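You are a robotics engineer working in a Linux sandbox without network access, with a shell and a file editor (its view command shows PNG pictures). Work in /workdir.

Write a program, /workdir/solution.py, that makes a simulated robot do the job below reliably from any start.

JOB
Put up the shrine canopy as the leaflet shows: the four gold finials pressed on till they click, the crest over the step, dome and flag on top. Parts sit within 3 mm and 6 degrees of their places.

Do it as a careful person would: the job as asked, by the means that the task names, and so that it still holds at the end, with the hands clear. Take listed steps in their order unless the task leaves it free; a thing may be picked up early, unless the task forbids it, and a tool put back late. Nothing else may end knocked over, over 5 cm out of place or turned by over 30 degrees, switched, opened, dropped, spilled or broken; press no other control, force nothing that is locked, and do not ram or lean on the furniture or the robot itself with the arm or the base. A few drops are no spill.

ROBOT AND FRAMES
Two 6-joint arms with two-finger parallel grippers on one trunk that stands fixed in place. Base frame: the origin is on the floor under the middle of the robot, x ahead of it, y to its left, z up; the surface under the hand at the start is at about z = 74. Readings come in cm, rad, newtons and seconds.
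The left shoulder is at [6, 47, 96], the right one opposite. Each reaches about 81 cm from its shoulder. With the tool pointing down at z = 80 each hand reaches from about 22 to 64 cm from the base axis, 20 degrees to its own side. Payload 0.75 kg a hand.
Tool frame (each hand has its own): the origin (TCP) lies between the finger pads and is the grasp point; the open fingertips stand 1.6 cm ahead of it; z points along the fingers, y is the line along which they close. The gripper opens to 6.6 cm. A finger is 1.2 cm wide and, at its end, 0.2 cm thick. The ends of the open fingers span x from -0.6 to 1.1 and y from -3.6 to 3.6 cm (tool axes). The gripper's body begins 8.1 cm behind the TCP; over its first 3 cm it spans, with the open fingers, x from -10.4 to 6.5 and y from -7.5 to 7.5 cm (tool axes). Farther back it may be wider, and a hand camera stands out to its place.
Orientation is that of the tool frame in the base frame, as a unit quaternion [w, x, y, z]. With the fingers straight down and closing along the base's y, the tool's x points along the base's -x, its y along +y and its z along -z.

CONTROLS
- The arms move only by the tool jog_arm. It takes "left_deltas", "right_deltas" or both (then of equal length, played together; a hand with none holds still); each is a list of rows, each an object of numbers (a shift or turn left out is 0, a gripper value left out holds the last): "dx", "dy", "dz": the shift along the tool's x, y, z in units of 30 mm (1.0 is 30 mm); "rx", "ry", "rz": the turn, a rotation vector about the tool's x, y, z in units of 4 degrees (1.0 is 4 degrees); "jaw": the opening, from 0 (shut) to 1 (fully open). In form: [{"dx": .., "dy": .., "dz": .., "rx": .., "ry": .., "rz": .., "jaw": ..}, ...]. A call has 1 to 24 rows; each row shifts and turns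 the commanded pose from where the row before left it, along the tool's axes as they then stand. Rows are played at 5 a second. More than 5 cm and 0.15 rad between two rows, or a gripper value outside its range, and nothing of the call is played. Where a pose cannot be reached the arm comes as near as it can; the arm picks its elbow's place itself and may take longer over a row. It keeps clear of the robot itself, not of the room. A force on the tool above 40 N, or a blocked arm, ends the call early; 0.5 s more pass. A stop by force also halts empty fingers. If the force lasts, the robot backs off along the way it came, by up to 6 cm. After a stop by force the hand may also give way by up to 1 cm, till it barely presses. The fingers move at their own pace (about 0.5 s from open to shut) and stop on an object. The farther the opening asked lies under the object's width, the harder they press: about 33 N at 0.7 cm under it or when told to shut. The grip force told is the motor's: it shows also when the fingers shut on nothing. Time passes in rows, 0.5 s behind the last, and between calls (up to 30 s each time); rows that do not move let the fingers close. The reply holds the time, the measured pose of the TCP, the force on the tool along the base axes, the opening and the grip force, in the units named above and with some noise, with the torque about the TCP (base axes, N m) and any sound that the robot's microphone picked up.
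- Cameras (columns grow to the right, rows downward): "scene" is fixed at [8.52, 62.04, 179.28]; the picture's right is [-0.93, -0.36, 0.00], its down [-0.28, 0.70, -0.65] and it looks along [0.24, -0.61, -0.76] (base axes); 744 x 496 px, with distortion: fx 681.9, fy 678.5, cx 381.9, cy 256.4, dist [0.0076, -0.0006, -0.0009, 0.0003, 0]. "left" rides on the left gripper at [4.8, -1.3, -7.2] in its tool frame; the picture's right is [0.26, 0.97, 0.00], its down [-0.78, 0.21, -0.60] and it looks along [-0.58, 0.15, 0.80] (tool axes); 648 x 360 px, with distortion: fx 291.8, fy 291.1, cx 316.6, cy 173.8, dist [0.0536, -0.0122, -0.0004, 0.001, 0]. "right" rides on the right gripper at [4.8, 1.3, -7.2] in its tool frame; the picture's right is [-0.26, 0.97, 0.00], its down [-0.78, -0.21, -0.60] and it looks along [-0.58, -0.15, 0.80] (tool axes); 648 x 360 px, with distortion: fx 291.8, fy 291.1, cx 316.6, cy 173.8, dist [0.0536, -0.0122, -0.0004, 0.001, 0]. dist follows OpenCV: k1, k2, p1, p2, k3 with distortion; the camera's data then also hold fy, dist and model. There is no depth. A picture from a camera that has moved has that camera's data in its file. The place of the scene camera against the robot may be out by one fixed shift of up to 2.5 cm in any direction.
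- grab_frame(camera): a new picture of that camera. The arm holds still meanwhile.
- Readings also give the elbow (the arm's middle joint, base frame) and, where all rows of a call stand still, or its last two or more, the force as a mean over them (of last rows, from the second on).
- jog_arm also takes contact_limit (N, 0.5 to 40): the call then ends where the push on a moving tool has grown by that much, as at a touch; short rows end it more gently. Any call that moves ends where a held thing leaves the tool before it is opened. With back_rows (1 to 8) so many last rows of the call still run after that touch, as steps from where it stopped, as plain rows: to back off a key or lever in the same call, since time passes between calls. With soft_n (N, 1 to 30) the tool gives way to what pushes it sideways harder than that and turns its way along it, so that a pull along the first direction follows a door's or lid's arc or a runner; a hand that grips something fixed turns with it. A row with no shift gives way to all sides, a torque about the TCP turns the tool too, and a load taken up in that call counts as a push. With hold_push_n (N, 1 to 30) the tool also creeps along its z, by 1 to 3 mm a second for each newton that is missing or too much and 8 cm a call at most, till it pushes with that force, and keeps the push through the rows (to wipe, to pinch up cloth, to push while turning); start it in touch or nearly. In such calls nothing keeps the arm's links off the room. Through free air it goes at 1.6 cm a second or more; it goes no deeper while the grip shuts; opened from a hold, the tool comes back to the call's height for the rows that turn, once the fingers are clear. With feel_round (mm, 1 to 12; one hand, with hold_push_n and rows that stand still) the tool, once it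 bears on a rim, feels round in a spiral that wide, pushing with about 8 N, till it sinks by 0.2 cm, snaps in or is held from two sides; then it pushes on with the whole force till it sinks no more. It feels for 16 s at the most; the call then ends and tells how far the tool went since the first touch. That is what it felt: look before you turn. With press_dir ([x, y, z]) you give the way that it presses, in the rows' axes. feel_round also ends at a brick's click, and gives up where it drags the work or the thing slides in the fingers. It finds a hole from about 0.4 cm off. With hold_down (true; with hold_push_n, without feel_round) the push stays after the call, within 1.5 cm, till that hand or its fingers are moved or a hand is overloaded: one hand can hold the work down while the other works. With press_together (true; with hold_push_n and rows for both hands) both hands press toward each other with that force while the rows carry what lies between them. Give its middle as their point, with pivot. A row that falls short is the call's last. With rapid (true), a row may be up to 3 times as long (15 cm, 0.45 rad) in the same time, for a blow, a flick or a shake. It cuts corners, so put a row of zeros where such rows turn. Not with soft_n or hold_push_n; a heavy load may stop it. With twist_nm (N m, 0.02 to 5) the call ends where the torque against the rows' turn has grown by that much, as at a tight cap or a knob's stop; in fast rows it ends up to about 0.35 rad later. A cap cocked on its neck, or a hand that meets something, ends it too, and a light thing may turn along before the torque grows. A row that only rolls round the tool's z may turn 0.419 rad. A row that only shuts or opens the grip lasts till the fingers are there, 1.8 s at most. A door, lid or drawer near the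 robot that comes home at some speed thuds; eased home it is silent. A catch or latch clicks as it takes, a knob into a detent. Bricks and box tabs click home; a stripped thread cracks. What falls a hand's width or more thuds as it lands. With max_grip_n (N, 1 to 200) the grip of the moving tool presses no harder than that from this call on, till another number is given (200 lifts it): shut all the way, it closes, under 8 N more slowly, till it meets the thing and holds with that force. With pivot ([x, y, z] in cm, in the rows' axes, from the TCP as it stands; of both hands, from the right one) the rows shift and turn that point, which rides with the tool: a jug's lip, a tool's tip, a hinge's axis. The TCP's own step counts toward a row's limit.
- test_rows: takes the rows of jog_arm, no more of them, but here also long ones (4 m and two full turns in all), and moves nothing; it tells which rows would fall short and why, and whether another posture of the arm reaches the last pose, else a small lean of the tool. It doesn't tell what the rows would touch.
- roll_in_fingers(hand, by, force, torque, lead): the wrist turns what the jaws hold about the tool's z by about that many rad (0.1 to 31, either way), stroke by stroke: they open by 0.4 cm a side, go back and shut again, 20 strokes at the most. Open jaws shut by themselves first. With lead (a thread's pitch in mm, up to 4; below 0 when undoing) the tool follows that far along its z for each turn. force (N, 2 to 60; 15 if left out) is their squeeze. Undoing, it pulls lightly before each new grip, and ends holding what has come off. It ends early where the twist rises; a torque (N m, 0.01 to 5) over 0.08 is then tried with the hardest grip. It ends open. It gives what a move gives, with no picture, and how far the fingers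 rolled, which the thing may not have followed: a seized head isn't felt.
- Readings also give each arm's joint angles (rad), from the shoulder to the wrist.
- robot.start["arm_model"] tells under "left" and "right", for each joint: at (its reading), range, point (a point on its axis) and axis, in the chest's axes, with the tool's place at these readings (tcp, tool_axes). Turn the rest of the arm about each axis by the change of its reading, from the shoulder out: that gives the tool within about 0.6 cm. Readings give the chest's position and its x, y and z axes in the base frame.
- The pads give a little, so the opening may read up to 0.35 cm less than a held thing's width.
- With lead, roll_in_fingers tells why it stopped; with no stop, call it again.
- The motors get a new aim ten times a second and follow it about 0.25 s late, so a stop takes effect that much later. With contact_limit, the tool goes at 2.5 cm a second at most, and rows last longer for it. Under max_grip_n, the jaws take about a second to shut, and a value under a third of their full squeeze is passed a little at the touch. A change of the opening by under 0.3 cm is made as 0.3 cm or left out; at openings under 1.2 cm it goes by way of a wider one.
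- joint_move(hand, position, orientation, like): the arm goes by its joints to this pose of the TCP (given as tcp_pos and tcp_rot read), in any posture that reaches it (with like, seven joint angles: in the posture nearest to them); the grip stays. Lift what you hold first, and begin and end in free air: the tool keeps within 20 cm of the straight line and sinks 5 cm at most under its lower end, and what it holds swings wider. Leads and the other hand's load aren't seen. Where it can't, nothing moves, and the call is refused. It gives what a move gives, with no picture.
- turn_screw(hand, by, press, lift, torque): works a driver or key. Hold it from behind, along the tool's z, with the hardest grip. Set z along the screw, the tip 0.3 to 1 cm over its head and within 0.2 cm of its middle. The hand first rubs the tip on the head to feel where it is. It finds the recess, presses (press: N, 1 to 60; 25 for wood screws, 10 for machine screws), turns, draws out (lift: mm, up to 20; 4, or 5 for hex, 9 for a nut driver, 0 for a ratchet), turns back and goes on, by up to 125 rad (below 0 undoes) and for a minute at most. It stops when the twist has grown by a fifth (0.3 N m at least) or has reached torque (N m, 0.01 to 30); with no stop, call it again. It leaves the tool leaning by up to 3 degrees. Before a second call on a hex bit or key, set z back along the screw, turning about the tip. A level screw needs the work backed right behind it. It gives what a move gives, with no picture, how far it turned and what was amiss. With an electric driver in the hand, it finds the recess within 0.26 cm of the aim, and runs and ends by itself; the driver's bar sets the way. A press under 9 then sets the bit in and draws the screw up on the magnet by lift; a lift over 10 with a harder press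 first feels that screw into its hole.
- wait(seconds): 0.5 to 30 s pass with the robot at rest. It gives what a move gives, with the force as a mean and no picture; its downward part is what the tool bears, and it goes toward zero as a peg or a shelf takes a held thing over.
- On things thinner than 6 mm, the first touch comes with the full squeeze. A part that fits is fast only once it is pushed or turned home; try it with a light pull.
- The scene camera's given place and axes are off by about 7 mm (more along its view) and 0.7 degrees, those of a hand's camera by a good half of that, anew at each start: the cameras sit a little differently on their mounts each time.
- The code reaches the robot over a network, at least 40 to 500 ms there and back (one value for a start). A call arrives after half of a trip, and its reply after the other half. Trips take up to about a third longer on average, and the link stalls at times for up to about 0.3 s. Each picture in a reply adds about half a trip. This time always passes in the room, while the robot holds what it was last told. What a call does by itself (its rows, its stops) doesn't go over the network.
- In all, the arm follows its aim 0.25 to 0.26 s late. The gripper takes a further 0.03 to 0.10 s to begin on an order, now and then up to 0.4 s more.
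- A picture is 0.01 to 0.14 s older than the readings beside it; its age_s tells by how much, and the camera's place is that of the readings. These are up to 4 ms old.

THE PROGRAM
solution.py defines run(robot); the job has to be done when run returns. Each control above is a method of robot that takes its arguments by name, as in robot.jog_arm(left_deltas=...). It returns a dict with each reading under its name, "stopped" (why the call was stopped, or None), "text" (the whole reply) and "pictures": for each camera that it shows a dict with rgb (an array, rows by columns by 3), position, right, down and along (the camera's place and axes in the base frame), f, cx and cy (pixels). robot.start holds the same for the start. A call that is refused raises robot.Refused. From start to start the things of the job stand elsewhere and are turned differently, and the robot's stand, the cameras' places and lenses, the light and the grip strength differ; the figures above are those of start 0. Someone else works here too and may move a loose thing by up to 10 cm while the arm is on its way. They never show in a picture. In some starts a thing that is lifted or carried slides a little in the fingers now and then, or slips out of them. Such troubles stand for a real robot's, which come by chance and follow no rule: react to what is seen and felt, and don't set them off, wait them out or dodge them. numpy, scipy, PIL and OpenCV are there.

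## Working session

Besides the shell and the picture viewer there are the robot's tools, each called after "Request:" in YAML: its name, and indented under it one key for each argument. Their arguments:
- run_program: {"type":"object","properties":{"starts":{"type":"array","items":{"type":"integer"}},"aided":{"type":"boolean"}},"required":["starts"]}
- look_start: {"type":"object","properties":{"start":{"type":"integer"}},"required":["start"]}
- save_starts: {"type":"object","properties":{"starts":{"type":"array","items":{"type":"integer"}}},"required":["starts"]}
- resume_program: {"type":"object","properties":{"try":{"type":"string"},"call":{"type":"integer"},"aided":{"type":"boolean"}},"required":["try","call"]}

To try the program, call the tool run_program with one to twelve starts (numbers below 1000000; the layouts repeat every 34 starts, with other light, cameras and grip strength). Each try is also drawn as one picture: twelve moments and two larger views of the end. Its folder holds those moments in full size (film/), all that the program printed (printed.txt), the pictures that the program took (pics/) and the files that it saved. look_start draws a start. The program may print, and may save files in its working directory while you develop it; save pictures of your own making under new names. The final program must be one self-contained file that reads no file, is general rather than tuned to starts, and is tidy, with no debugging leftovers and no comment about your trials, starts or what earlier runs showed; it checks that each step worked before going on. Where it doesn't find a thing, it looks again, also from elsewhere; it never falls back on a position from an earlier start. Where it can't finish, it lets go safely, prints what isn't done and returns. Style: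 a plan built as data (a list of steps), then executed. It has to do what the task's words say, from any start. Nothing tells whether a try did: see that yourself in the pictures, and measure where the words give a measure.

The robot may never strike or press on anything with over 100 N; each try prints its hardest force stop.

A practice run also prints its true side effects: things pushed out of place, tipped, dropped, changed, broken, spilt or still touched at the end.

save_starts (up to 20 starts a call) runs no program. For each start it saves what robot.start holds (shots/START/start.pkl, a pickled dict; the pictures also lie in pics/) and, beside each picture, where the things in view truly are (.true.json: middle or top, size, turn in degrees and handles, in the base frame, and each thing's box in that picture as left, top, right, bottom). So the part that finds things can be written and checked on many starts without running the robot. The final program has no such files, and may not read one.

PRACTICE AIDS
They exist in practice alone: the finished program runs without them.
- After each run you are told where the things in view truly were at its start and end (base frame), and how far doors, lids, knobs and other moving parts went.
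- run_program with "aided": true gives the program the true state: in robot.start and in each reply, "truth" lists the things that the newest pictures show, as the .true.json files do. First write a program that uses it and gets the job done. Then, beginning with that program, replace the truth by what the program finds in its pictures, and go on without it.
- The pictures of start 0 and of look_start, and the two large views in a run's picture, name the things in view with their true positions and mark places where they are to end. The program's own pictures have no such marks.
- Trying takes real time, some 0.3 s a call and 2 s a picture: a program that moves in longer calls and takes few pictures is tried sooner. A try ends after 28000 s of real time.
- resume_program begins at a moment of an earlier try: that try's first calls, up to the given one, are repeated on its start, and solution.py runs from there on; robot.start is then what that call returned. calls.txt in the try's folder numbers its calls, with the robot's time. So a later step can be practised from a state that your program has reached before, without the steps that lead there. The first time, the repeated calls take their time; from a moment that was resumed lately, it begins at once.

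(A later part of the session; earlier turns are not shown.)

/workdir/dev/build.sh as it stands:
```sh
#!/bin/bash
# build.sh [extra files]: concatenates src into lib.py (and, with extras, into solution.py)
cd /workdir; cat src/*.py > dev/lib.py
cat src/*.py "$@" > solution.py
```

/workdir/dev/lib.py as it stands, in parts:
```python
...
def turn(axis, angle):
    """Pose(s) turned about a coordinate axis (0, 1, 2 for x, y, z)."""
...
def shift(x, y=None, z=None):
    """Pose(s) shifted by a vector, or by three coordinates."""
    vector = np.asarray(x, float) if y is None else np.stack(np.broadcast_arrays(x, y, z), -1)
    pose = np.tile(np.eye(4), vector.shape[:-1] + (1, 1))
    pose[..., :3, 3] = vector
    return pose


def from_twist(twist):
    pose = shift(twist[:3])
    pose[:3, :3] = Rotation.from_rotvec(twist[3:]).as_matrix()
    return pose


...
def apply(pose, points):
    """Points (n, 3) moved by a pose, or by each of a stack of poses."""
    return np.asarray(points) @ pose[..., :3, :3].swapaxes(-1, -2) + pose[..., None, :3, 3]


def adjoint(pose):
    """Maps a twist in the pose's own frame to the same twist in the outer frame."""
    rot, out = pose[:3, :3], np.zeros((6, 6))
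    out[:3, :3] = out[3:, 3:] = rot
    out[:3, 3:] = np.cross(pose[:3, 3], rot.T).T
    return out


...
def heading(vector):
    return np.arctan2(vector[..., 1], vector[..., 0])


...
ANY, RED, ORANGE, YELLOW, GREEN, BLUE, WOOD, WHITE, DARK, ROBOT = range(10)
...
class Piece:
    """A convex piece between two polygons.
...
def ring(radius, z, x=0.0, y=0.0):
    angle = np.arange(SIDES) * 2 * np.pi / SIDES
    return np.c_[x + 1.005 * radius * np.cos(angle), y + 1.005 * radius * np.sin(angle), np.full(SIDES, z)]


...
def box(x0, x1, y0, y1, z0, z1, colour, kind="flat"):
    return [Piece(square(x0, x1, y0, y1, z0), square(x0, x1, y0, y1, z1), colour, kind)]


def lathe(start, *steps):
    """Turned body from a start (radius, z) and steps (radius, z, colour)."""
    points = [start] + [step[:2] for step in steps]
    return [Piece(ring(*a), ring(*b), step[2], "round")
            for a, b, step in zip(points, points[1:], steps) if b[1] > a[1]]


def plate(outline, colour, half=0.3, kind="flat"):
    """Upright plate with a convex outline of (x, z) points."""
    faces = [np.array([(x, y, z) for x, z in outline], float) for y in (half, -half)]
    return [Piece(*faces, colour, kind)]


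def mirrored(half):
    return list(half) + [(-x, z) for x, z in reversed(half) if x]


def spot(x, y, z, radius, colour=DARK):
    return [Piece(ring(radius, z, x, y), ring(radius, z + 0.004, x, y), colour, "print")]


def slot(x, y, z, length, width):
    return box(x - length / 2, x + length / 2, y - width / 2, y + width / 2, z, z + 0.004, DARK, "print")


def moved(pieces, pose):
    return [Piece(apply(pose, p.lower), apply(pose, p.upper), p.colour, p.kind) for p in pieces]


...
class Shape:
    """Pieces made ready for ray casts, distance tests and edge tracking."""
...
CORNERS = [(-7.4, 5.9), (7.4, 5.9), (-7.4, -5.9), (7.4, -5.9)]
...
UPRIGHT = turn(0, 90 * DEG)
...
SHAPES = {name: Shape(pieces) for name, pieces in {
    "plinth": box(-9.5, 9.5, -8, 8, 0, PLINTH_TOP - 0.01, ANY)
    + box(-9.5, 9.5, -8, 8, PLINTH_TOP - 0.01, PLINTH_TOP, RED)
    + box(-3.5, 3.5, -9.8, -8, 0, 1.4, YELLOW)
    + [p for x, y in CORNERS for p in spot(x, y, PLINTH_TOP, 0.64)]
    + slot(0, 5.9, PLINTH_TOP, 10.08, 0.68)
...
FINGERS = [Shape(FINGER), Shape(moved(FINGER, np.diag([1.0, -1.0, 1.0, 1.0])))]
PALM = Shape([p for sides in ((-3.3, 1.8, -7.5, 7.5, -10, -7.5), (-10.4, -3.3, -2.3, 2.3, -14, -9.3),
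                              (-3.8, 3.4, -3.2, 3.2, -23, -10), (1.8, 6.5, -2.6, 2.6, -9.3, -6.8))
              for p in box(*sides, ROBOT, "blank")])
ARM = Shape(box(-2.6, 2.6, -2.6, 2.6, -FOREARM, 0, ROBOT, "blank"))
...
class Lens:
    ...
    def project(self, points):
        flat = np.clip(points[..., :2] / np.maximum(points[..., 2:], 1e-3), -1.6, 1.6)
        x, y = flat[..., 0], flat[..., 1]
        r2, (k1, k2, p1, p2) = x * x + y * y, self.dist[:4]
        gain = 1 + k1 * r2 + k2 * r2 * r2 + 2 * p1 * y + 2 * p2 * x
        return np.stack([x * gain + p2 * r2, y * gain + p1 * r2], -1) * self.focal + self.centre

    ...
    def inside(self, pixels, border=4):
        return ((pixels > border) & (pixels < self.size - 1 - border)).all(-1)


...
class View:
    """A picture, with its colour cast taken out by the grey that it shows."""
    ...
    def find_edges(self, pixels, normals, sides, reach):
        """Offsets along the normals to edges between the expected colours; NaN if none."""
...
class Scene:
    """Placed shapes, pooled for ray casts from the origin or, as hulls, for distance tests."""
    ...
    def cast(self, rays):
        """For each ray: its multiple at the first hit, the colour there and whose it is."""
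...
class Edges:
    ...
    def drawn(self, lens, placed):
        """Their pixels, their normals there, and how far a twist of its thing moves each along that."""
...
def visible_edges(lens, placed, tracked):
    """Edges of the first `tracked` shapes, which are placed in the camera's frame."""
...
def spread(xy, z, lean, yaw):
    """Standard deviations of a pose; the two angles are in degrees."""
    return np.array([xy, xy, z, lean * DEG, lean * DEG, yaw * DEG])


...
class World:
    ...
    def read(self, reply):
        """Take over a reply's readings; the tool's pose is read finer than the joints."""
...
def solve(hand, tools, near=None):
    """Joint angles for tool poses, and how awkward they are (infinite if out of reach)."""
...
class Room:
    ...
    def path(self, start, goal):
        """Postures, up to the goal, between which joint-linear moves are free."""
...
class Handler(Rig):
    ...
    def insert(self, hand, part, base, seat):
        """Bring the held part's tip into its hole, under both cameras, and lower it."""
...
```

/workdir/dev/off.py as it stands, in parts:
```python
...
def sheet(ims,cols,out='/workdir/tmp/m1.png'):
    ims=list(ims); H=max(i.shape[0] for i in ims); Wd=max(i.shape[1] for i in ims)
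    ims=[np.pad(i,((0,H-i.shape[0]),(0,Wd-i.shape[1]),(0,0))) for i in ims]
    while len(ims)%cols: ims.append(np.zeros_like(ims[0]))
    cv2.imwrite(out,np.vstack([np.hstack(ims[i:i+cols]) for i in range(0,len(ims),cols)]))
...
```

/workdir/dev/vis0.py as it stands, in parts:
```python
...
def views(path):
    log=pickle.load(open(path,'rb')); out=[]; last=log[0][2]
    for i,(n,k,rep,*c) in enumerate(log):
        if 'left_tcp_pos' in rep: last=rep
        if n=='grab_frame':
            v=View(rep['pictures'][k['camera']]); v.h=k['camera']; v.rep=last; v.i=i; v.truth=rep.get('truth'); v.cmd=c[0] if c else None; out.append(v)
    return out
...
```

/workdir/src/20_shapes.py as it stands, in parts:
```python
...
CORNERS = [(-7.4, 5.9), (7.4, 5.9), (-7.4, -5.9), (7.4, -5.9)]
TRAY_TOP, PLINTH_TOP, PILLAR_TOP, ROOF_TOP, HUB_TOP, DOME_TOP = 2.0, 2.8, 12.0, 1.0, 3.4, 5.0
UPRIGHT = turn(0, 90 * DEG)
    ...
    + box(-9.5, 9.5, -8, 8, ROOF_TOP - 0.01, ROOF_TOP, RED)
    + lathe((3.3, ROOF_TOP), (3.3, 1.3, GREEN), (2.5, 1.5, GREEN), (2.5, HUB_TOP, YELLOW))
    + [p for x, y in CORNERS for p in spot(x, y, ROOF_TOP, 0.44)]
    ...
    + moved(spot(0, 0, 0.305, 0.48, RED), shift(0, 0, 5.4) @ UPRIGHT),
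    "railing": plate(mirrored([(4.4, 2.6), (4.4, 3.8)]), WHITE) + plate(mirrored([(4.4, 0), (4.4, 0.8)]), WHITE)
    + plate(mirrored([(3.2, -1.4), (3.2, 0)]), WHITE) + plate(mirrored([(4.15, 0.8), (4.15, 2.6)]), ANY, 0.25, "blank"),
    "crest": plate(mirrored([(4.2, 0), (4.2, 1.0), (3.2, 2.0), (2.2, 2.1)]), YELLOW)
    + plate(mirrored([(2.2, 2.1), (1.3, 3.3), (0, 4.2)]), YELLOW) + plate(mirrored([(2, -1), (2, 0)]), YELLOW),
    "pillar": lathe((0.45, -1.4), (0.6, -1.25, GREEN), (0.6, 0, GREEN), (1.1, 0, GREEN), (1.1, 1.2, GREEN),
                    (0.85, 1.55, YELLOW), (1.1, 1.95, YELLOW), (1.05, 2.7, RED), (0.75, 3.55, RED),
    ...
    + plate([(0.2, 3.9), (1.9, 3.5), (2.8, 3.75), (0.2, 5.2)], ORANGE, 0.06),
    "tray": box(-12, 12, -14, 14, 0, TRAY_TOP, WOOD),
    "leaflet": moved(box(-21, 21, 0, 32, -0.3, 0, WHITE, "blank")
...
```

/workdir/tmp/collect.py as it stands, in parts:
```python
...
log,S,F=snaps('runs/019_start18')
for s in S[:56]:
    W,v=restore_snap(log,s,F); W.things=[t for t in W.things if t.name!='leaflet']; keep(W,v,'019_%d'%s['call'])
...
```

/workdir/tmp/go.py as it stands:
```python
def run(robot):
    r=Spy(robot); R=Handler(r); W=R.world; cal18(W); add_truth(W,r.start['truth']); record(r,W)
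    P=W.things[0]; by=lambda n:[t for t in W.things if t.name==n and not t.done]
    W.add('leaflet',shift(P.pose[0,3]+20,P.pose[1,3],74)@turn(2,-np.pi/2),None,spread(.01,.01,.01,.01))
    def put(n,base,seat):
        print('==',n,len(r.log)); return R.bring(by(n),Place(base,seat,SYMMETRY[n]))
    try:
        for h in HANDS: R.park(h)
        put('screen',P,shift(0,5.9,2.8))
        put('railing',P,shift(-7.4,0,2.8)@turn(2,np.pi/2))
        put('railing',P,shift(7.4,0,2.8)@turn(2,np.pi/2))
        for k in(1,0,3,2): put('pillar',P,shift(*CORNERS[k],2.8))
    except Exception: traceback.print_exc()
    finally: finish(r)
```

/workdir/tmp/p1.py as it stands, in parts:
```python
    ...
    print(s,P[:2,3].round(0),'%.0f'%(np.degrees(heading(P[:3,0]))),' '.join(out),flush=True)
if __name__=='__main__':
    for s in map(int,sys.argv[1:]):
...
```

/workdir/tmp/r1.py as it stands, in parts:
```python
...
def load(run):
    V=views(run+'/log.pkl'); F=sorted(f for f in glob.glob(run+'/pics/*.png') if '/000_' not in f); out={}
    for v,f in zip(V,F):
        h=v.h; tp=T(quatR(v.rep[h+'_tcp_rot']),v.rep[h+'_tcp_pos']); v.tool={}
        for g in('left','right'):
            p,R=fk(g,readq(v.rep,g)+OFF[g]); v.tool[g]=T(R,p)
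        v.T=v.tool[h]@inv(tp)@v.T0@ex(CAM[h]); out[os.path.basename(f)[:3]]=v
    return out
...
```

```bash
cd /workdir; cat > tmp/fitdim.py <<'EOF'
import sys; sys.path.insert(0,'/workdir/dev')
from off import *
import lib
from scipy.spatial import cKDTree
V=pickle.load(open('tmp/views.pkl','rb'))
ROB=[FINGERS[0],FINGERS[1],PALM,ARM]
def L(p,cols,**k):
    p=np.reshape(p,(-1,2)); return lathe(tuple(p[0]),*[(r,z,c) for (r,z),c in zip(p[1:],cols)])
Y,G,R_,W_,O=YELLOW,GREEN,RED,WHITE,ORANGE
exec(open('tmp/models.py').read())
def fit(name,build,p0,sig,iters=6):
    p=np.array(p0,float); p0=p.copy(); sig=np.broadcast_to(sig,p.shape).astype(float); X={}
    use=[v for v in V if any(n==name and (lambda m:m[2]>2 and m[2]<45 and abs(m[0])<1.2*m[2] and abs(m[1])<.7*m[2])(apply(inv(v['cam'])@q,[SHAPES[name].middle])[0]) for n,q,_ in v['things'])]
    use=use[::max(1,len(use)//70)]
    for it in range(iters):
        S=Shape(build(p)); lib.SHAPES[name]=S; tree=cKDTree(S.points); D=[]
        for k in range(len(p)):
            q=p.copy(); q[k]+=1e-5; S2=Shape(build(q))
            if S2.points.shape!=S.points.shape: q[k]-=2e-5; S2=Shape(build(q)); D.append((S.points-S2.points)/1e-5 if S2.points.shape==S.points.shape else 0*S.points)
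            else: D.append((S2.points-S.points)/1e-5)
        D=np.array(D); H=np.diag(1/sig**2); g=(p0-p)/sig**2; back=[]; tot=[0,0,0,0]
        for i,v in enumerate(use):
            n=len(v['things']); x=X.setdefault(i,np.zeros(6*n+6)); cam=v['cam']@from_twist(x[-6:])
            poses=[inv(cam)@q@from_twist(x[6*k:6*k+6]) for k,(_,q,_) in enumerate(v['things'])]
            placed=[(lib.SHAPES[t[0]],q) for t,q in zip(v['things'],poses)]+[(ROB[k],inv(v['cam'])@q) for k,q in v['robot']]
            e=visible_edges(v['lens'],placed,n)
            if len(e.owners)<10: continue
            view=v.setdefault('view',None) or View(v['hand'],v['lens'],v['rgb'])
            px,nr,rows=e.drawn(v['lens'],placed); o=view.find_edges(px,nr,e.sides,np.full(len(px),4.5 if it<2 else 2.5)); ok=np.isfinite(o); o=np.nan_to_num(o)
            A=np.zeros((len(px),len(x))); J=np.zeros((len(px),len(p))); prior=[]
            for k,(nm,q,held) in enumerate(v['things']):
                m=e.owners==k; A[m,6*k:6*k+6]=rows[m]; A[m,-6:]=-rows[m]@adjoint(inv(poses[k]))
                prior+=list(spread(.2,.2,2,2) if held or nm=='flag' else spread(.04,.002,.3 if nm not in('tray','plinth','roof','dome') else .01,.3))
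                if nm==name and m.any():
                    idx=tree.query(e.points[m])[1]; J[m]=np.einsum('pnk,nk->np',D[:,idx],rows[m,:3]); tot[0]+=(ok&(abs(o)<.6))[m].sum(); tot[1]+=m.sum()
            prior=np.r_[prior,spread(.1,.1,.2,.2)]
            w=ok/((1 if it<2 else .35)**2+o**2)*.3
            Hx=A.T*w@A+np.diag(1/prior**2); gx=A.T@(w*o)-x/prior**2; B=A.T*w@J; K=np.linalg.solve(Hx,np.c_[B,gx])
            H+=J.T*w@J-B.T@K[:,:-1]; g+=J.T@(w*o)-B.T@K[:,-1]; back.append((i,K))
        d=np.linalg.solve(H,g); p+=d
        for i,K in back: X[i]+=K[:,-1]-K[:,:-1]@d
        print(name,it,len(use),'good %.2f of %d'%(tot[0]/tot[1],tot[1]),'step %.3f'%abs(d).max())
    sd=np.sqrt(np.diag(inv(H)))
    print('  '.join('%.2f>%.3f(%d)'%(a,b,1000*c) for a,b,c in zip(p0,p,sd)))
    return p
for name in sys.argv[1:]: fit(name,*MODELS[name])
EOF
cat > tmp/models.py <<'EOF'
MODELS={
'pillar':(lambda p:lathe((0.45,-1.4),(0.6,-1.25,G),(0.6,0,G),(1.1,0,G),(1.1,p[0],G),(p[1],p[2],Y),(p[3],p[4],Y),(p[5],p[6],R_),(p[7],p[8],R_),(p[9],p[10],Y),(p[11],p[12],Y),(p[13],p[14],G),(p[15],p[16],Y),(p[17],p[18],Y),(p[19],p[20],R_),(p[21],p[22],G),(p[21],p[23],G),(p[24],p[23],Y),(p[24],p[25],Y),(p[26],p[27],Y)),
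  [1.2,.85,1.55,1.1,1.95,1.05,2.7,.75,3.55,.95,3.9,.84,4.25,.82,9.5,.97,9.8,.75,10.1,.9,10.7,1.1,11.3,12,.4,13.9,.22,14.2],.15),
'finial':(lambda p:lathe((p[0],0),(p[0],p[1],Y),(p[2],p[3],Y),(p[4],p[5],Y),(p[4],p[6],Y),(p[7],p[8],Y),(p[9],p[10],Y),(p[11],p[12],Y)),[.95,.3,.75,.45,1.05,.9,1.75,.45,2.3,.65,2.5,.05,3.4],.15),
'dome':(lambda p:lathe((p[0]-.15,-1.2),(p[0],-1.05,Y),(p[0],0,Y),(p[1],0,Y),(p[1],p[2],Y),(p[3],.9,W_),(p[4],1.7,W_),(p[5],2.6,W_),(p[6],3.4,W_),(p[7],p[8],W_),(p[9],p[10],Y),(p[11],p[12],Y),(p[11],p[13],Y))+spot(0,0,p[13],p[14]),
  [.8,2.3,.3,2.65,2.72,2.5,1.9,1.2,4.,.75,4.4,.9,4.75,5,.3],.15),
'roof':(lambda p:box(-p[0],p[0],-p[1],p[1],0,p[2]-.01,ANY)+box(-p[0],p[0],-p[1],p[1],p[2]-.01,p[2],R_)+lathe((p[3],p[2]),(p[3],p[4],G),(p[5],p[6],G),(p[5],p[7],Y))
  +[q for x,y in CORNERS for q in spot(x,y,p[2],p[8])]+slot(0,p[9],p[2],p[10],p[11])+spot(0,0,p[7],p[12]),[9.5,8,1,3.3,1.3,2.5,1.5,3.4,.44,-6.8,4.08,.68,.84],.2),
'screen':(lambda p:plate(mirrored([(p[0],0)]+[(p[0],p[1]),(p[2],p[3]),(p[4],p[5]),(p[6],p[7]),(p[8],p[9])]+[(0,p[10])]),BLUE,p[11])+plate(mirrored([(5,-1.4),(5,0)]),BLUE)
  +[Piece(*(apply(shift(0,y,5.4)@UPRIGHT,ring(3.9,0)) for y in(-p[11],-p[11]-.004)),ANY,'blank')]+moved(spot(0,0,p[11]+.005,p[12],R_),shift(0,0,p[13])@UPRIGHT),
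  [6,8.2,5.71,9.0,4.85,9.73,3.53,10.3,1.85,10.67,10.8,.3,.48,5.4],.15),
'railing':(lambda p:plate(mirrored([(p[0],p[1]),(p[0],p[2])]),W_,p[5])+plate(mirrored([(p[3],0),(p[3],p[4])]),W_,p[5])+plate(mirrored([(3.2,-1.4),(3.2,0)]),W_)+plate(mirrored([(4.15,p[4]),(4.15,p[1])]),ANY,.25,'blank'),[4.4,2.6,3.8,4.4,.8,.3],.15),
'crest':(lambda p:plate(mirrored([(p[0],0),(p[0],p[1]),(p[2],p[3]),(p[4],p[5])]),Y)+plate(mirrored([(p[4],p[5]),(p[6],p[7]),(0,p[8])]),Y)+plate(mirrored([(2,-1),(2,0)]),Y),[4.2,1,3.2,2,2.2,2.1,1.3,3.3,4.2],.2),
'flag':(lambda p:lathe((p[0],-1.4),(p[0],p[1],Y),(p[2],p[1],O),(p[2],p[3],O),(p[0],p[3],Y),(p[0],5.5,Y))+plate([(.2,p[4]),(p[5],p[6]),(p[7],p[8]),(.2,3.9)],O,.06)+plate([(.2,3.9),(p[7],p[8]),(p[9],p[10]),(.2,p[11])],O,.06),[.26,0,.65,1.6,2.5,3.3,2.4,1.9,3.5,2.8,3.75,5.2],.3),
}
EOF
export OMP_NUM_THREADS=1; (python3 tmp/fitdim.py pillar finial dome roof > tmp/o1.txt 2>&1 &  python3 tmp/fitdim.py screen railing crest flag > tmp/o2.txt 2>&1; wait); grep -v ' [1-4] ' tmp/o1.txt tmp/o2.txt
```

```text
tmp/o1.txt:pillar 0 76 good 0.49 of 9418 step 0.211
tmp/o1.txt:pillar 5 76 good 0.75 of 9363 step 0.039
tmp/o1.txt:1.20>1.164(5)  0.85>0.807(45)  1.55>1.550(42)  1.10>1.053(6)  1.95>1.821(10)  1.05>1.052(4)  2.70>2.312(30)  0.75>0.904(9)  3.55>3.587(10)  0.95>0.962(5)  3.90>3.677(11)  0.84>0.830(2)  4.25>3.965(6)  0.82>0.828(3)  9.50>9.718(6)  0.97>0.989(3)  9.80>9.992(11)  0.75>0.761(10)  10.10>10.337(7)  0.90>0.950(7)  10.70>10.928(6)  1.10>1.094(3)  11.30>11.323(16)  12.00>12.118(6)  0.40>0.401(2)  13.90>13.902(11)  0.22>0.164(46)  14.20>14.093(29)
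tmp/o1.txt:finial 0 134 good 0.60 of 3298 step 0.060
tmp/o1.txt:finial 5 134 good 0.68 of 3140 step 0.022
tmp/o1.txt:0.95>0.969(2)  0.30>0.195(17)  0.75>0.852(34)  0.45>0.402(92)  1.05>1.044(2)  0.90>1.034(17)  1.75>1.755(9)  0.45>0.550(99)  2.30>2.384(116)  0.65>0.668(6)  2.50>2.529(15)  0.05>0.051(10)  3.40>3.486(13)
tmp/o1.txt:dome 0 79 good 0.49 of 2008 step 0.065
tmp/o1.txt:dome 5 79 good 0.73 of 2165 step 0.005
tmp/o1.txt:0.80>0.815(49)  2.30>2.223(14)  0.30>0.261(31)  2.65>2.647(5)  2.72>2.799(4)  2.50>2.569(5)  1.90>1.988(9)  1.20>1.185(4)  4.00>3.979(10)  0.75>0.750(150)  4.40>4.400(150)  0.90>0.814(7)  4.75>4.746(149)  5.00>4.976(11)  0.30>0.291(5)
tmp/o1.txt:roof 0 58 good 0.80 of 4729 step 0.093
tmp/o1.txt:roof 5 58 good 0.94 of 5030 step 0.012
tmp/o1.txt:9.50>9.517(3)  8.00>8.003(4)  1.00>0.992(6)  3.30>3.378(3)  1.30>1.134(15)  2.50>2.610(3)  1.50>1.528(8)  3.40>3.414(7)  0.44>0.444(3)  -6.80>-6.805(5)  4.08>4.090(29)  0.68>0.659(9)  0.84>0.831(5)
tmp/o2.txt:screen 0 82 good 0.74 of 2280 step 0.034
tmp/o2.txt:screen 5 82 good 0.79 of 2260 step 0.002
tmp/o2.txt:6.00>5.986(7)  8.20>8.171(47)  5.71>5.703(23)  9.00>9.003(32)  4.85>4.876(47)  9.73>9.725(29)  3.53>3.533(70)  10.30>10.291(24)  1.85>1.883(87)  10.67>10.647(17)  10.80>10.775(16)  0.30>0.299(4)  0.48>0.471(6)  5.40>5.390(12)
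tmp/o2.txt:railing 0 129 good 0.58 of 7285 step 0.045
tmp/o2.txt:railing 5 129 good 0.69 of 7200 step 0.004
tmp/o2.txt:4.40>4.399(5)  2.60>2.665(5)  3.80>3.799(5)  4.40>4.380(6)  0.80>0.740(5)  0.30>0.297(1)
tmp/o2.txt:crest 0 31 good 0.76 of 239 step 0.028
tmp/o2.txt:crest 5 31 good 0.79 of 236 step 0.006
tmp/o2.txt:4.20>4.186(34)  1.00>0.982(94)  3.20>3.229(116)  2.00>1.992(88)  2.20>2.243(121)  2.10>2.061(90)  1.30>1.317(146)  3.30>3.250(127)  4.20>4.211(57)
tmp/o2.txt:flag 0 114 good 0.37 of 3963 step 0.185
tmp/o2.txt:flag 5 114 good 0.60 of 3959 step 0.030
tmp/o2.txt:0.26>0.212(2)  0.00>-0.034(10)  0.65>0.609(3)  1.60>1.345(11)  2.50>2.711(16)  3.30>3.117(28)  2.40>2.401(26)  1.90>1.934(81)  3.50>3.463(74)  2.80>2.481(86)  3.75>3.985(59)  5.20>5.390(20)
```

```bash
cd /workdir; cat > tmp/rect.py <<'EOF'
import sys; sys.path.insert(0,'/workdir/dev')
from off import *
V=pickle.load(open('tmp/views.pkl','rb'))
def rect(v,M,xr,yr,res):
    X,Z=np.meshgrid(np.arange(xr[0],xr[1],res),np.arange(yr[1],yr[0],-res)); P=apply(inv(v['cam'])@M,np.c_[X.ravel(),0*X.ravel(),Z.ravel()])
    u=v['lens'].project(P).reshape(X.shape+(2,)).astype(np.float32); im=cv2.remap(v['rgb'],u,None,cv2.INTER_CUBIC)[...,::-1].copy()
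    return im,lambda x,z:(int((x-xr[0])/res),int((yr[1]-z)/res))
def best(name,n,flat=False,zc=None):
    c=[]
    for v in V:
        placed=[(SHAPES[t[0]],inv(v['cam'])@t[1]) for t in v['things']]+[([FINGERS[0],FINGERS[1],PALM,ARM][k],inv(v['cam'])@q) for k,q in v['robot']]
        for k,(nm,q,held) in enumerate(v['things']):
            if nm!=name: continue
            mid=SHAPES[name].middle if zc is None else (0,0,zc)
            e=apply(inv(q),[v['cam'][:3,3]])[0]-mid; d=norm(e); side=abs(e[1])/d if flat else norm(e[:2])/d
            P=apply(inv(v['cam'])@q,mid+np.array([(0,0,0),(0,0,1),(0,0,-1.),(1,0,0),(-1,0,0)]))
            if not(v['lens'].inside(v['lens'].project(P)).all() and P[:,2].min()>2): continue
            dep,_,ow=Scene(placed).cast(P)
            if ((ow!=k)&(dep<1)).any(): continue
            c.append((d/side**3,v,q,e))
    return sorted(c,key=lambda x:x[0])[:n]
def show(name,n,xr,yr,res,flat=False,zc=None):
    ims=[]
    for sc,v,q,e in best(name,n,flat,zc):
        M=q if flat else q@turn(2,heading(e)+np.pi/2); im,px=rect(v,M,xr,yr,res)
        for z in np.arange(np.ceil(yr[0]),yr[1],.5): cv2.line(im,px(xr[0],z),px(xr[0]+.3,z),(255,0,255)); cv2.putText(im,'%g'%z,px(xr[0]+.3,z),0,.4,(255,0,255))
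        for p in SHAPES[name].pieces:
            if flat: cv2.polylines(im,[np.array([px(x,z) for x,_,z in p.lower])],True,(255,255,0))
            elif p.kind=='round':
                cv2.line(im,px(p.lower[0,0],p.lower[0,2]),px(p.upper[0,0],p.upper[0,2]),(255,255,0))
        cv2.putText(im,v['tag'][-12:]+' %d'%np.degrees(np.arctan2(e[2],norm(e[:2]))),(40,12),0,.4,(255,0,255)); ims.append(im)
    return ims
if __name__=='__main__':
    sheet(show('pillar',5,(-2,2),(8.5,15),.0125,zc=12)+show('pillar',5,(-2,2),(-1.5,5),.0125,zc=2)+show('finial',5,(-2,2),(-.5,4),.0125),5)
EOF
python3 tmp/rect.py
```

```text
(no output)
```

View /workdir/tmp/m1.png

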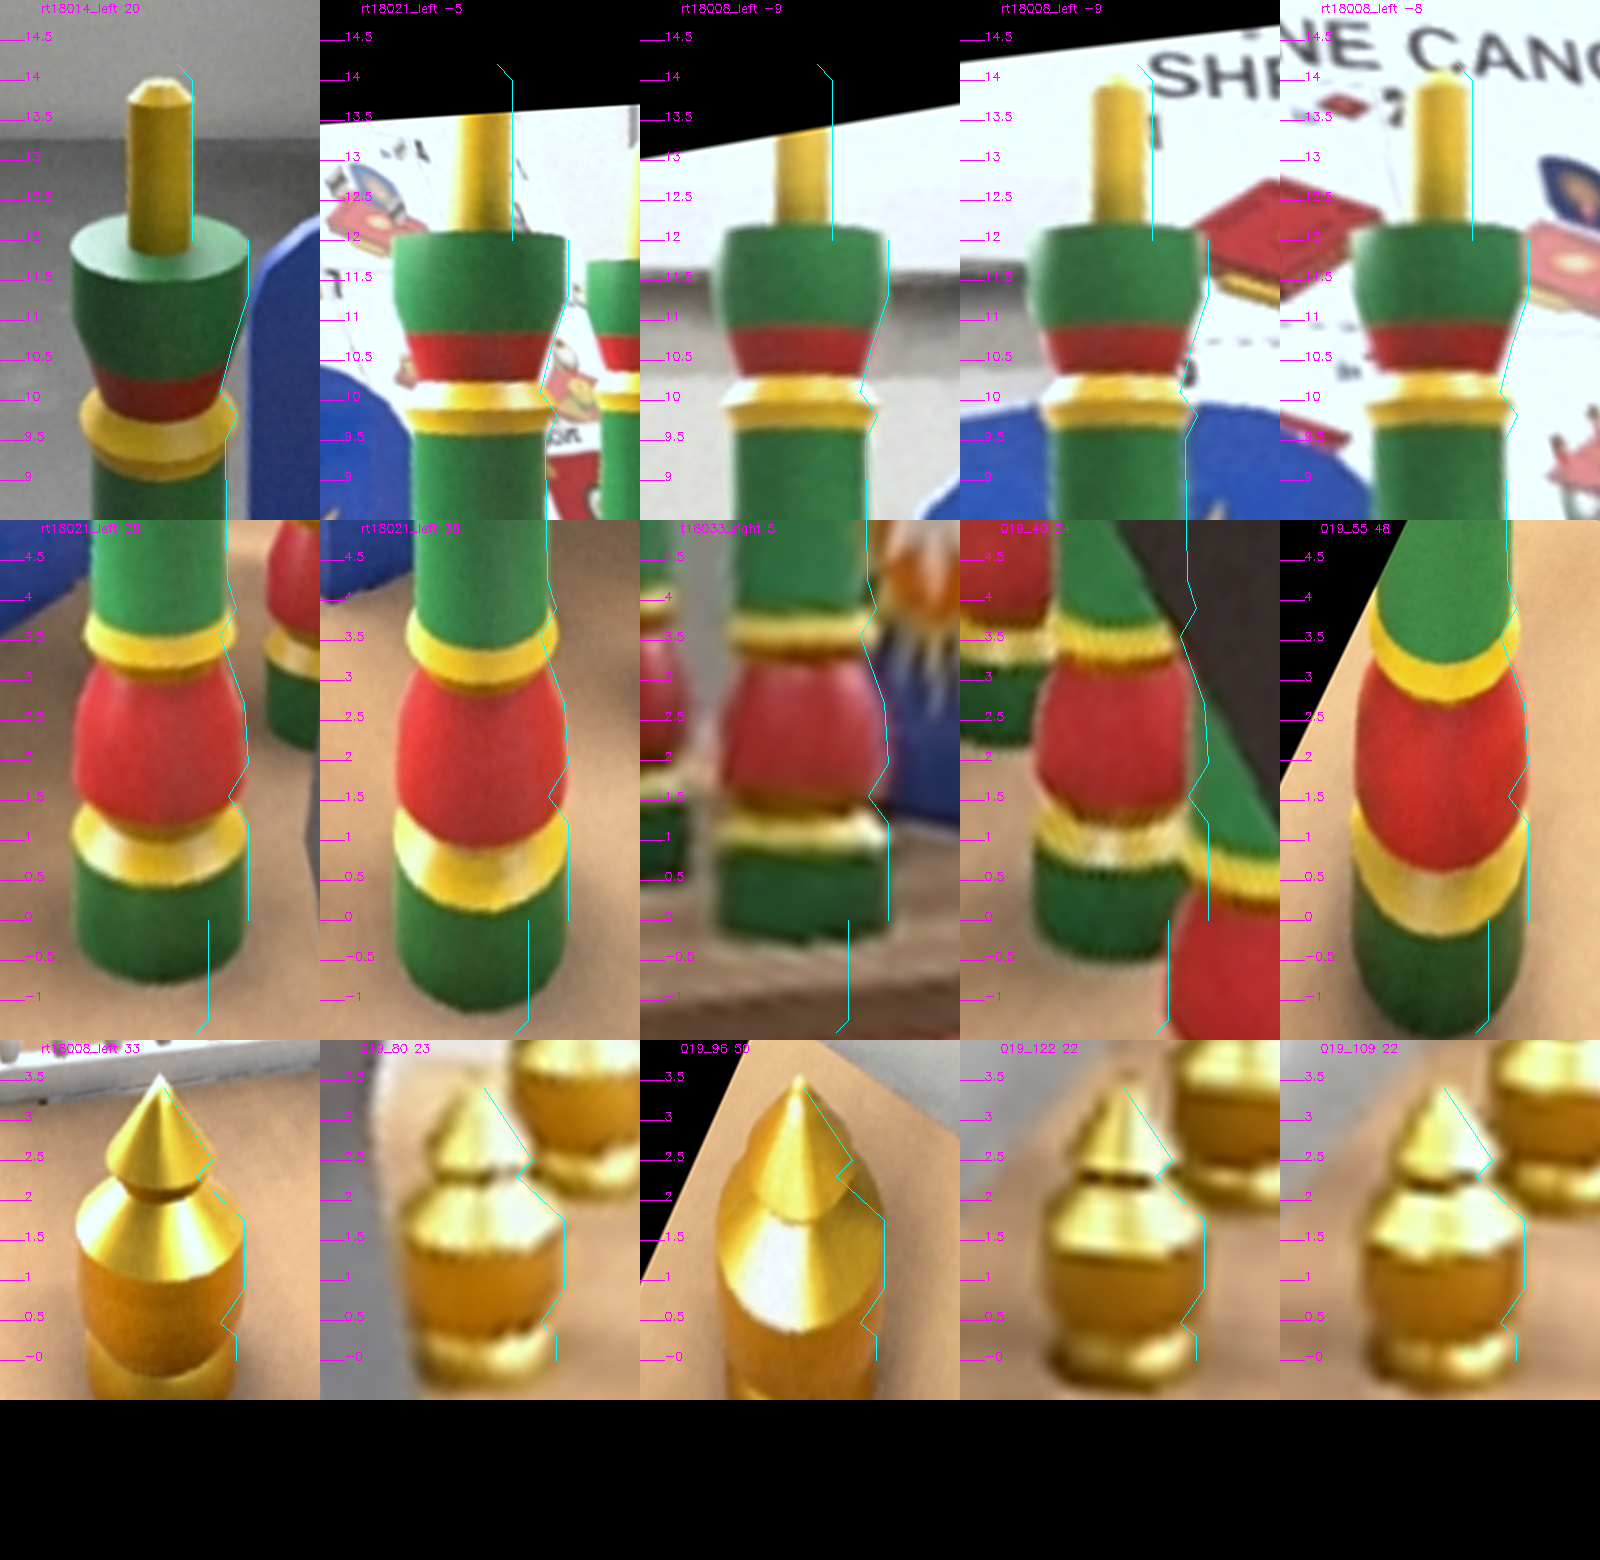

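```bash
cd /workdir; python3 - <<'EOF'
import re
s=open('src/20_shapes.py').read()
a=s.index('    "pillar": lathe'); b=s.index('    "tray": box')
s=s[:a]+'''    "pillar": lathe((0.45, -1.4), (0.6, -1.25, GREEN), (0.6, 0, GREEN), (1.1, 0, GREEN), (1.1, 1.17, GREEN),
                    (0.85, 1.5, YELLOW), (1.05, 1.82, YELLOW), (1.08, 2.35, RED), (0.75, 3.4, RED),
                    (0.97, 3.68, YELLOW), (0.83, 3.98, YELLOW), (0.83, 9.78, GREEN), (0.99, 10.05, YELLOW),
                    (0.76, 10.4, YELLOW), (0.95, 11.0, RED), (1.1, 11.4, GREEN), (1.1, PILLAR_TOP, GREEN),
                    (0.4, PILLAR_TOP, YELLOW), (0.4, 14.0, YELLOW), (0.2, 14.2, YELLOW)),
    "finial": lathe((0.97, 0), *[(r, z, YELLOW) for r, z in (
        (0.97, 0.2), (0.8, 0.42), (1.05, 1.0), (1.05, 1.72), (0.47, 2.3), (0.66, 2.5), (0.03, 3.42))]),
    "dome": lathe((0.65, -1.2), (0.8, -1.05, YELLOW), (0.8, 0, YELLOW), (2.25, 0, YELLOW), (2.25, 0.28, YELLOW),
                  (2.64, 0.9, WHITE), (2.78, 1.7, WHITE), (2.57, 2.6, WHITE), (1.99, 3.4, WHITE), (1.19, 4.0, WHITE),
                  (0.75, 4.4, YELLOW), (0.9, 4.75, YELLOW), (0.8, DOME_TOP, YELLOW)) + spot(0, 0, DOME_TOP, 0.29),
    "flag": lathe((0.22, -1.4), (0.22, 0, YELLOW), (0.62, 0, ORANGE), (0.62, 1.35, ORANGE),
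                  (0.22, 1.35, YELLOW), (0.22, 5.5, YELLOW))
    + plate([(0.2, 2.7), (3.2, 2.4), (1.9, 3.5), (0.2, 3.9)], ORANGE, 0.06)
    + plate([(0.2, 3.9), (1.9, 3.5), (2.5, 4.0), (0.2, 5.4)], ORANGE, 0.06),
'''+s[b:]
s=s.replace('2.0, 2.8, 12.0, 1.0, 3.4, 5.0','2.0, 2.8, 12.2, 1.0, 3.4, 5.0')
s=s.replace('lathe((3.3, ROOF_TOP), (3.3, 1.3, GREEN), (2.5, 1.5, GREEN), (2.5, HUB_TOP, YELLOW))','lathe((3.4, ROOF_TOP), (3.4, 1.13, GREEN), (2.6, 1.52, GREEN), (2.6, HUB_TOP, YELLOW))')
s=s.replace('[(4.4, 2.6), (4.4, 3.8)]','[(4.4, 2.66), (4.4, 3.8)]').replace('[(4.4, 0), (4.4, 0.8)]','[(4.4, 0), (4.4, 0.74)]').replace('[(4.15, 0.8), (4.15, 2.6)]','[(4.15, 0.74), (4.15, 2.66)]')
open('src/20_shapes.py','w').write(s)
m=open('tmp/models.py').read()
m=m.replace('[1.2,.85,1.55,1.1,1.95,1.05,2.7,.75,3.55,.95,3.9,.84,4.25,.82,9.5,.97,9.8,.75,10.1,.9,10.7,1.1,11.3,12,.4,13.9,.22,14.2]','[1.17,.85,1.5,1.05,1.82,1.08,2.35,.75,3.4,.97,3.68,.83,3.98,.83,9.78,.99,10.05,.76,10.4,.95,11,1.1,11.4,12.2,.4,14,.2,14.2]')
open('tmp/models.py','w').write(m)
c=open('tmp/collect.py').read()
c=c.replace("for s in S[:56]:","for s in S[:0]:")
open('tmp/collect.py','w').write(c)
EOF
dev/build.sh dev/spy.py tmp/go.py; export OMP_NUM_THREADS=1; python3 tmp/collect.py >/dev/null; python3 tmp/fitdim.py pillar | grep -v ' [1-4] '; python3 - <<'EOF'
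import sys; sys.path.insert(0,'/workdir/tmp')
from rect import *
sheet(show('flag',4,(-1.5,4),(-2,6),.016,flat=True)+show('crest',2,(-4.6,4.6),(-1.2,4.8),.016,flat=True)[:1]+show('dome',3,(-3.2,3.2),(-1.6,5.6),.016),4)
EOF
```

```text
pillar 0 118 good 0.73 of 15973 step 0.065
pillar 5 118 good 0.77 of 16317 step 0.016
1.17>1.146(4)  0.85>0.782(42)  1.50>1.515(38)  1.05>1.033(7)  1.82>1.787(11)  1.08>1.063(3)  2.35>2.195(18)  0.75>0.803(10)  3.40>3.525(9)  0.97>0.972(4)  3.68>3.659(7)  0.83>0.824(2)  3.98>3.975(5)  0.83>0.821(2)  9.78>9.780(4)  0.99>0.990(2)  10.05>10.069(7)  0.76>0.750(7)  10.40>10.400(5)  0.95>0.945(5)  11.00>10.998(5)  1.10>1.089(2)  11.40>11.361(10)  12.20>12.200(4)  0.40>0.392(1)  14.00>13.988(8)  0.20>0.248(56)  14.20>14.036(25)
```

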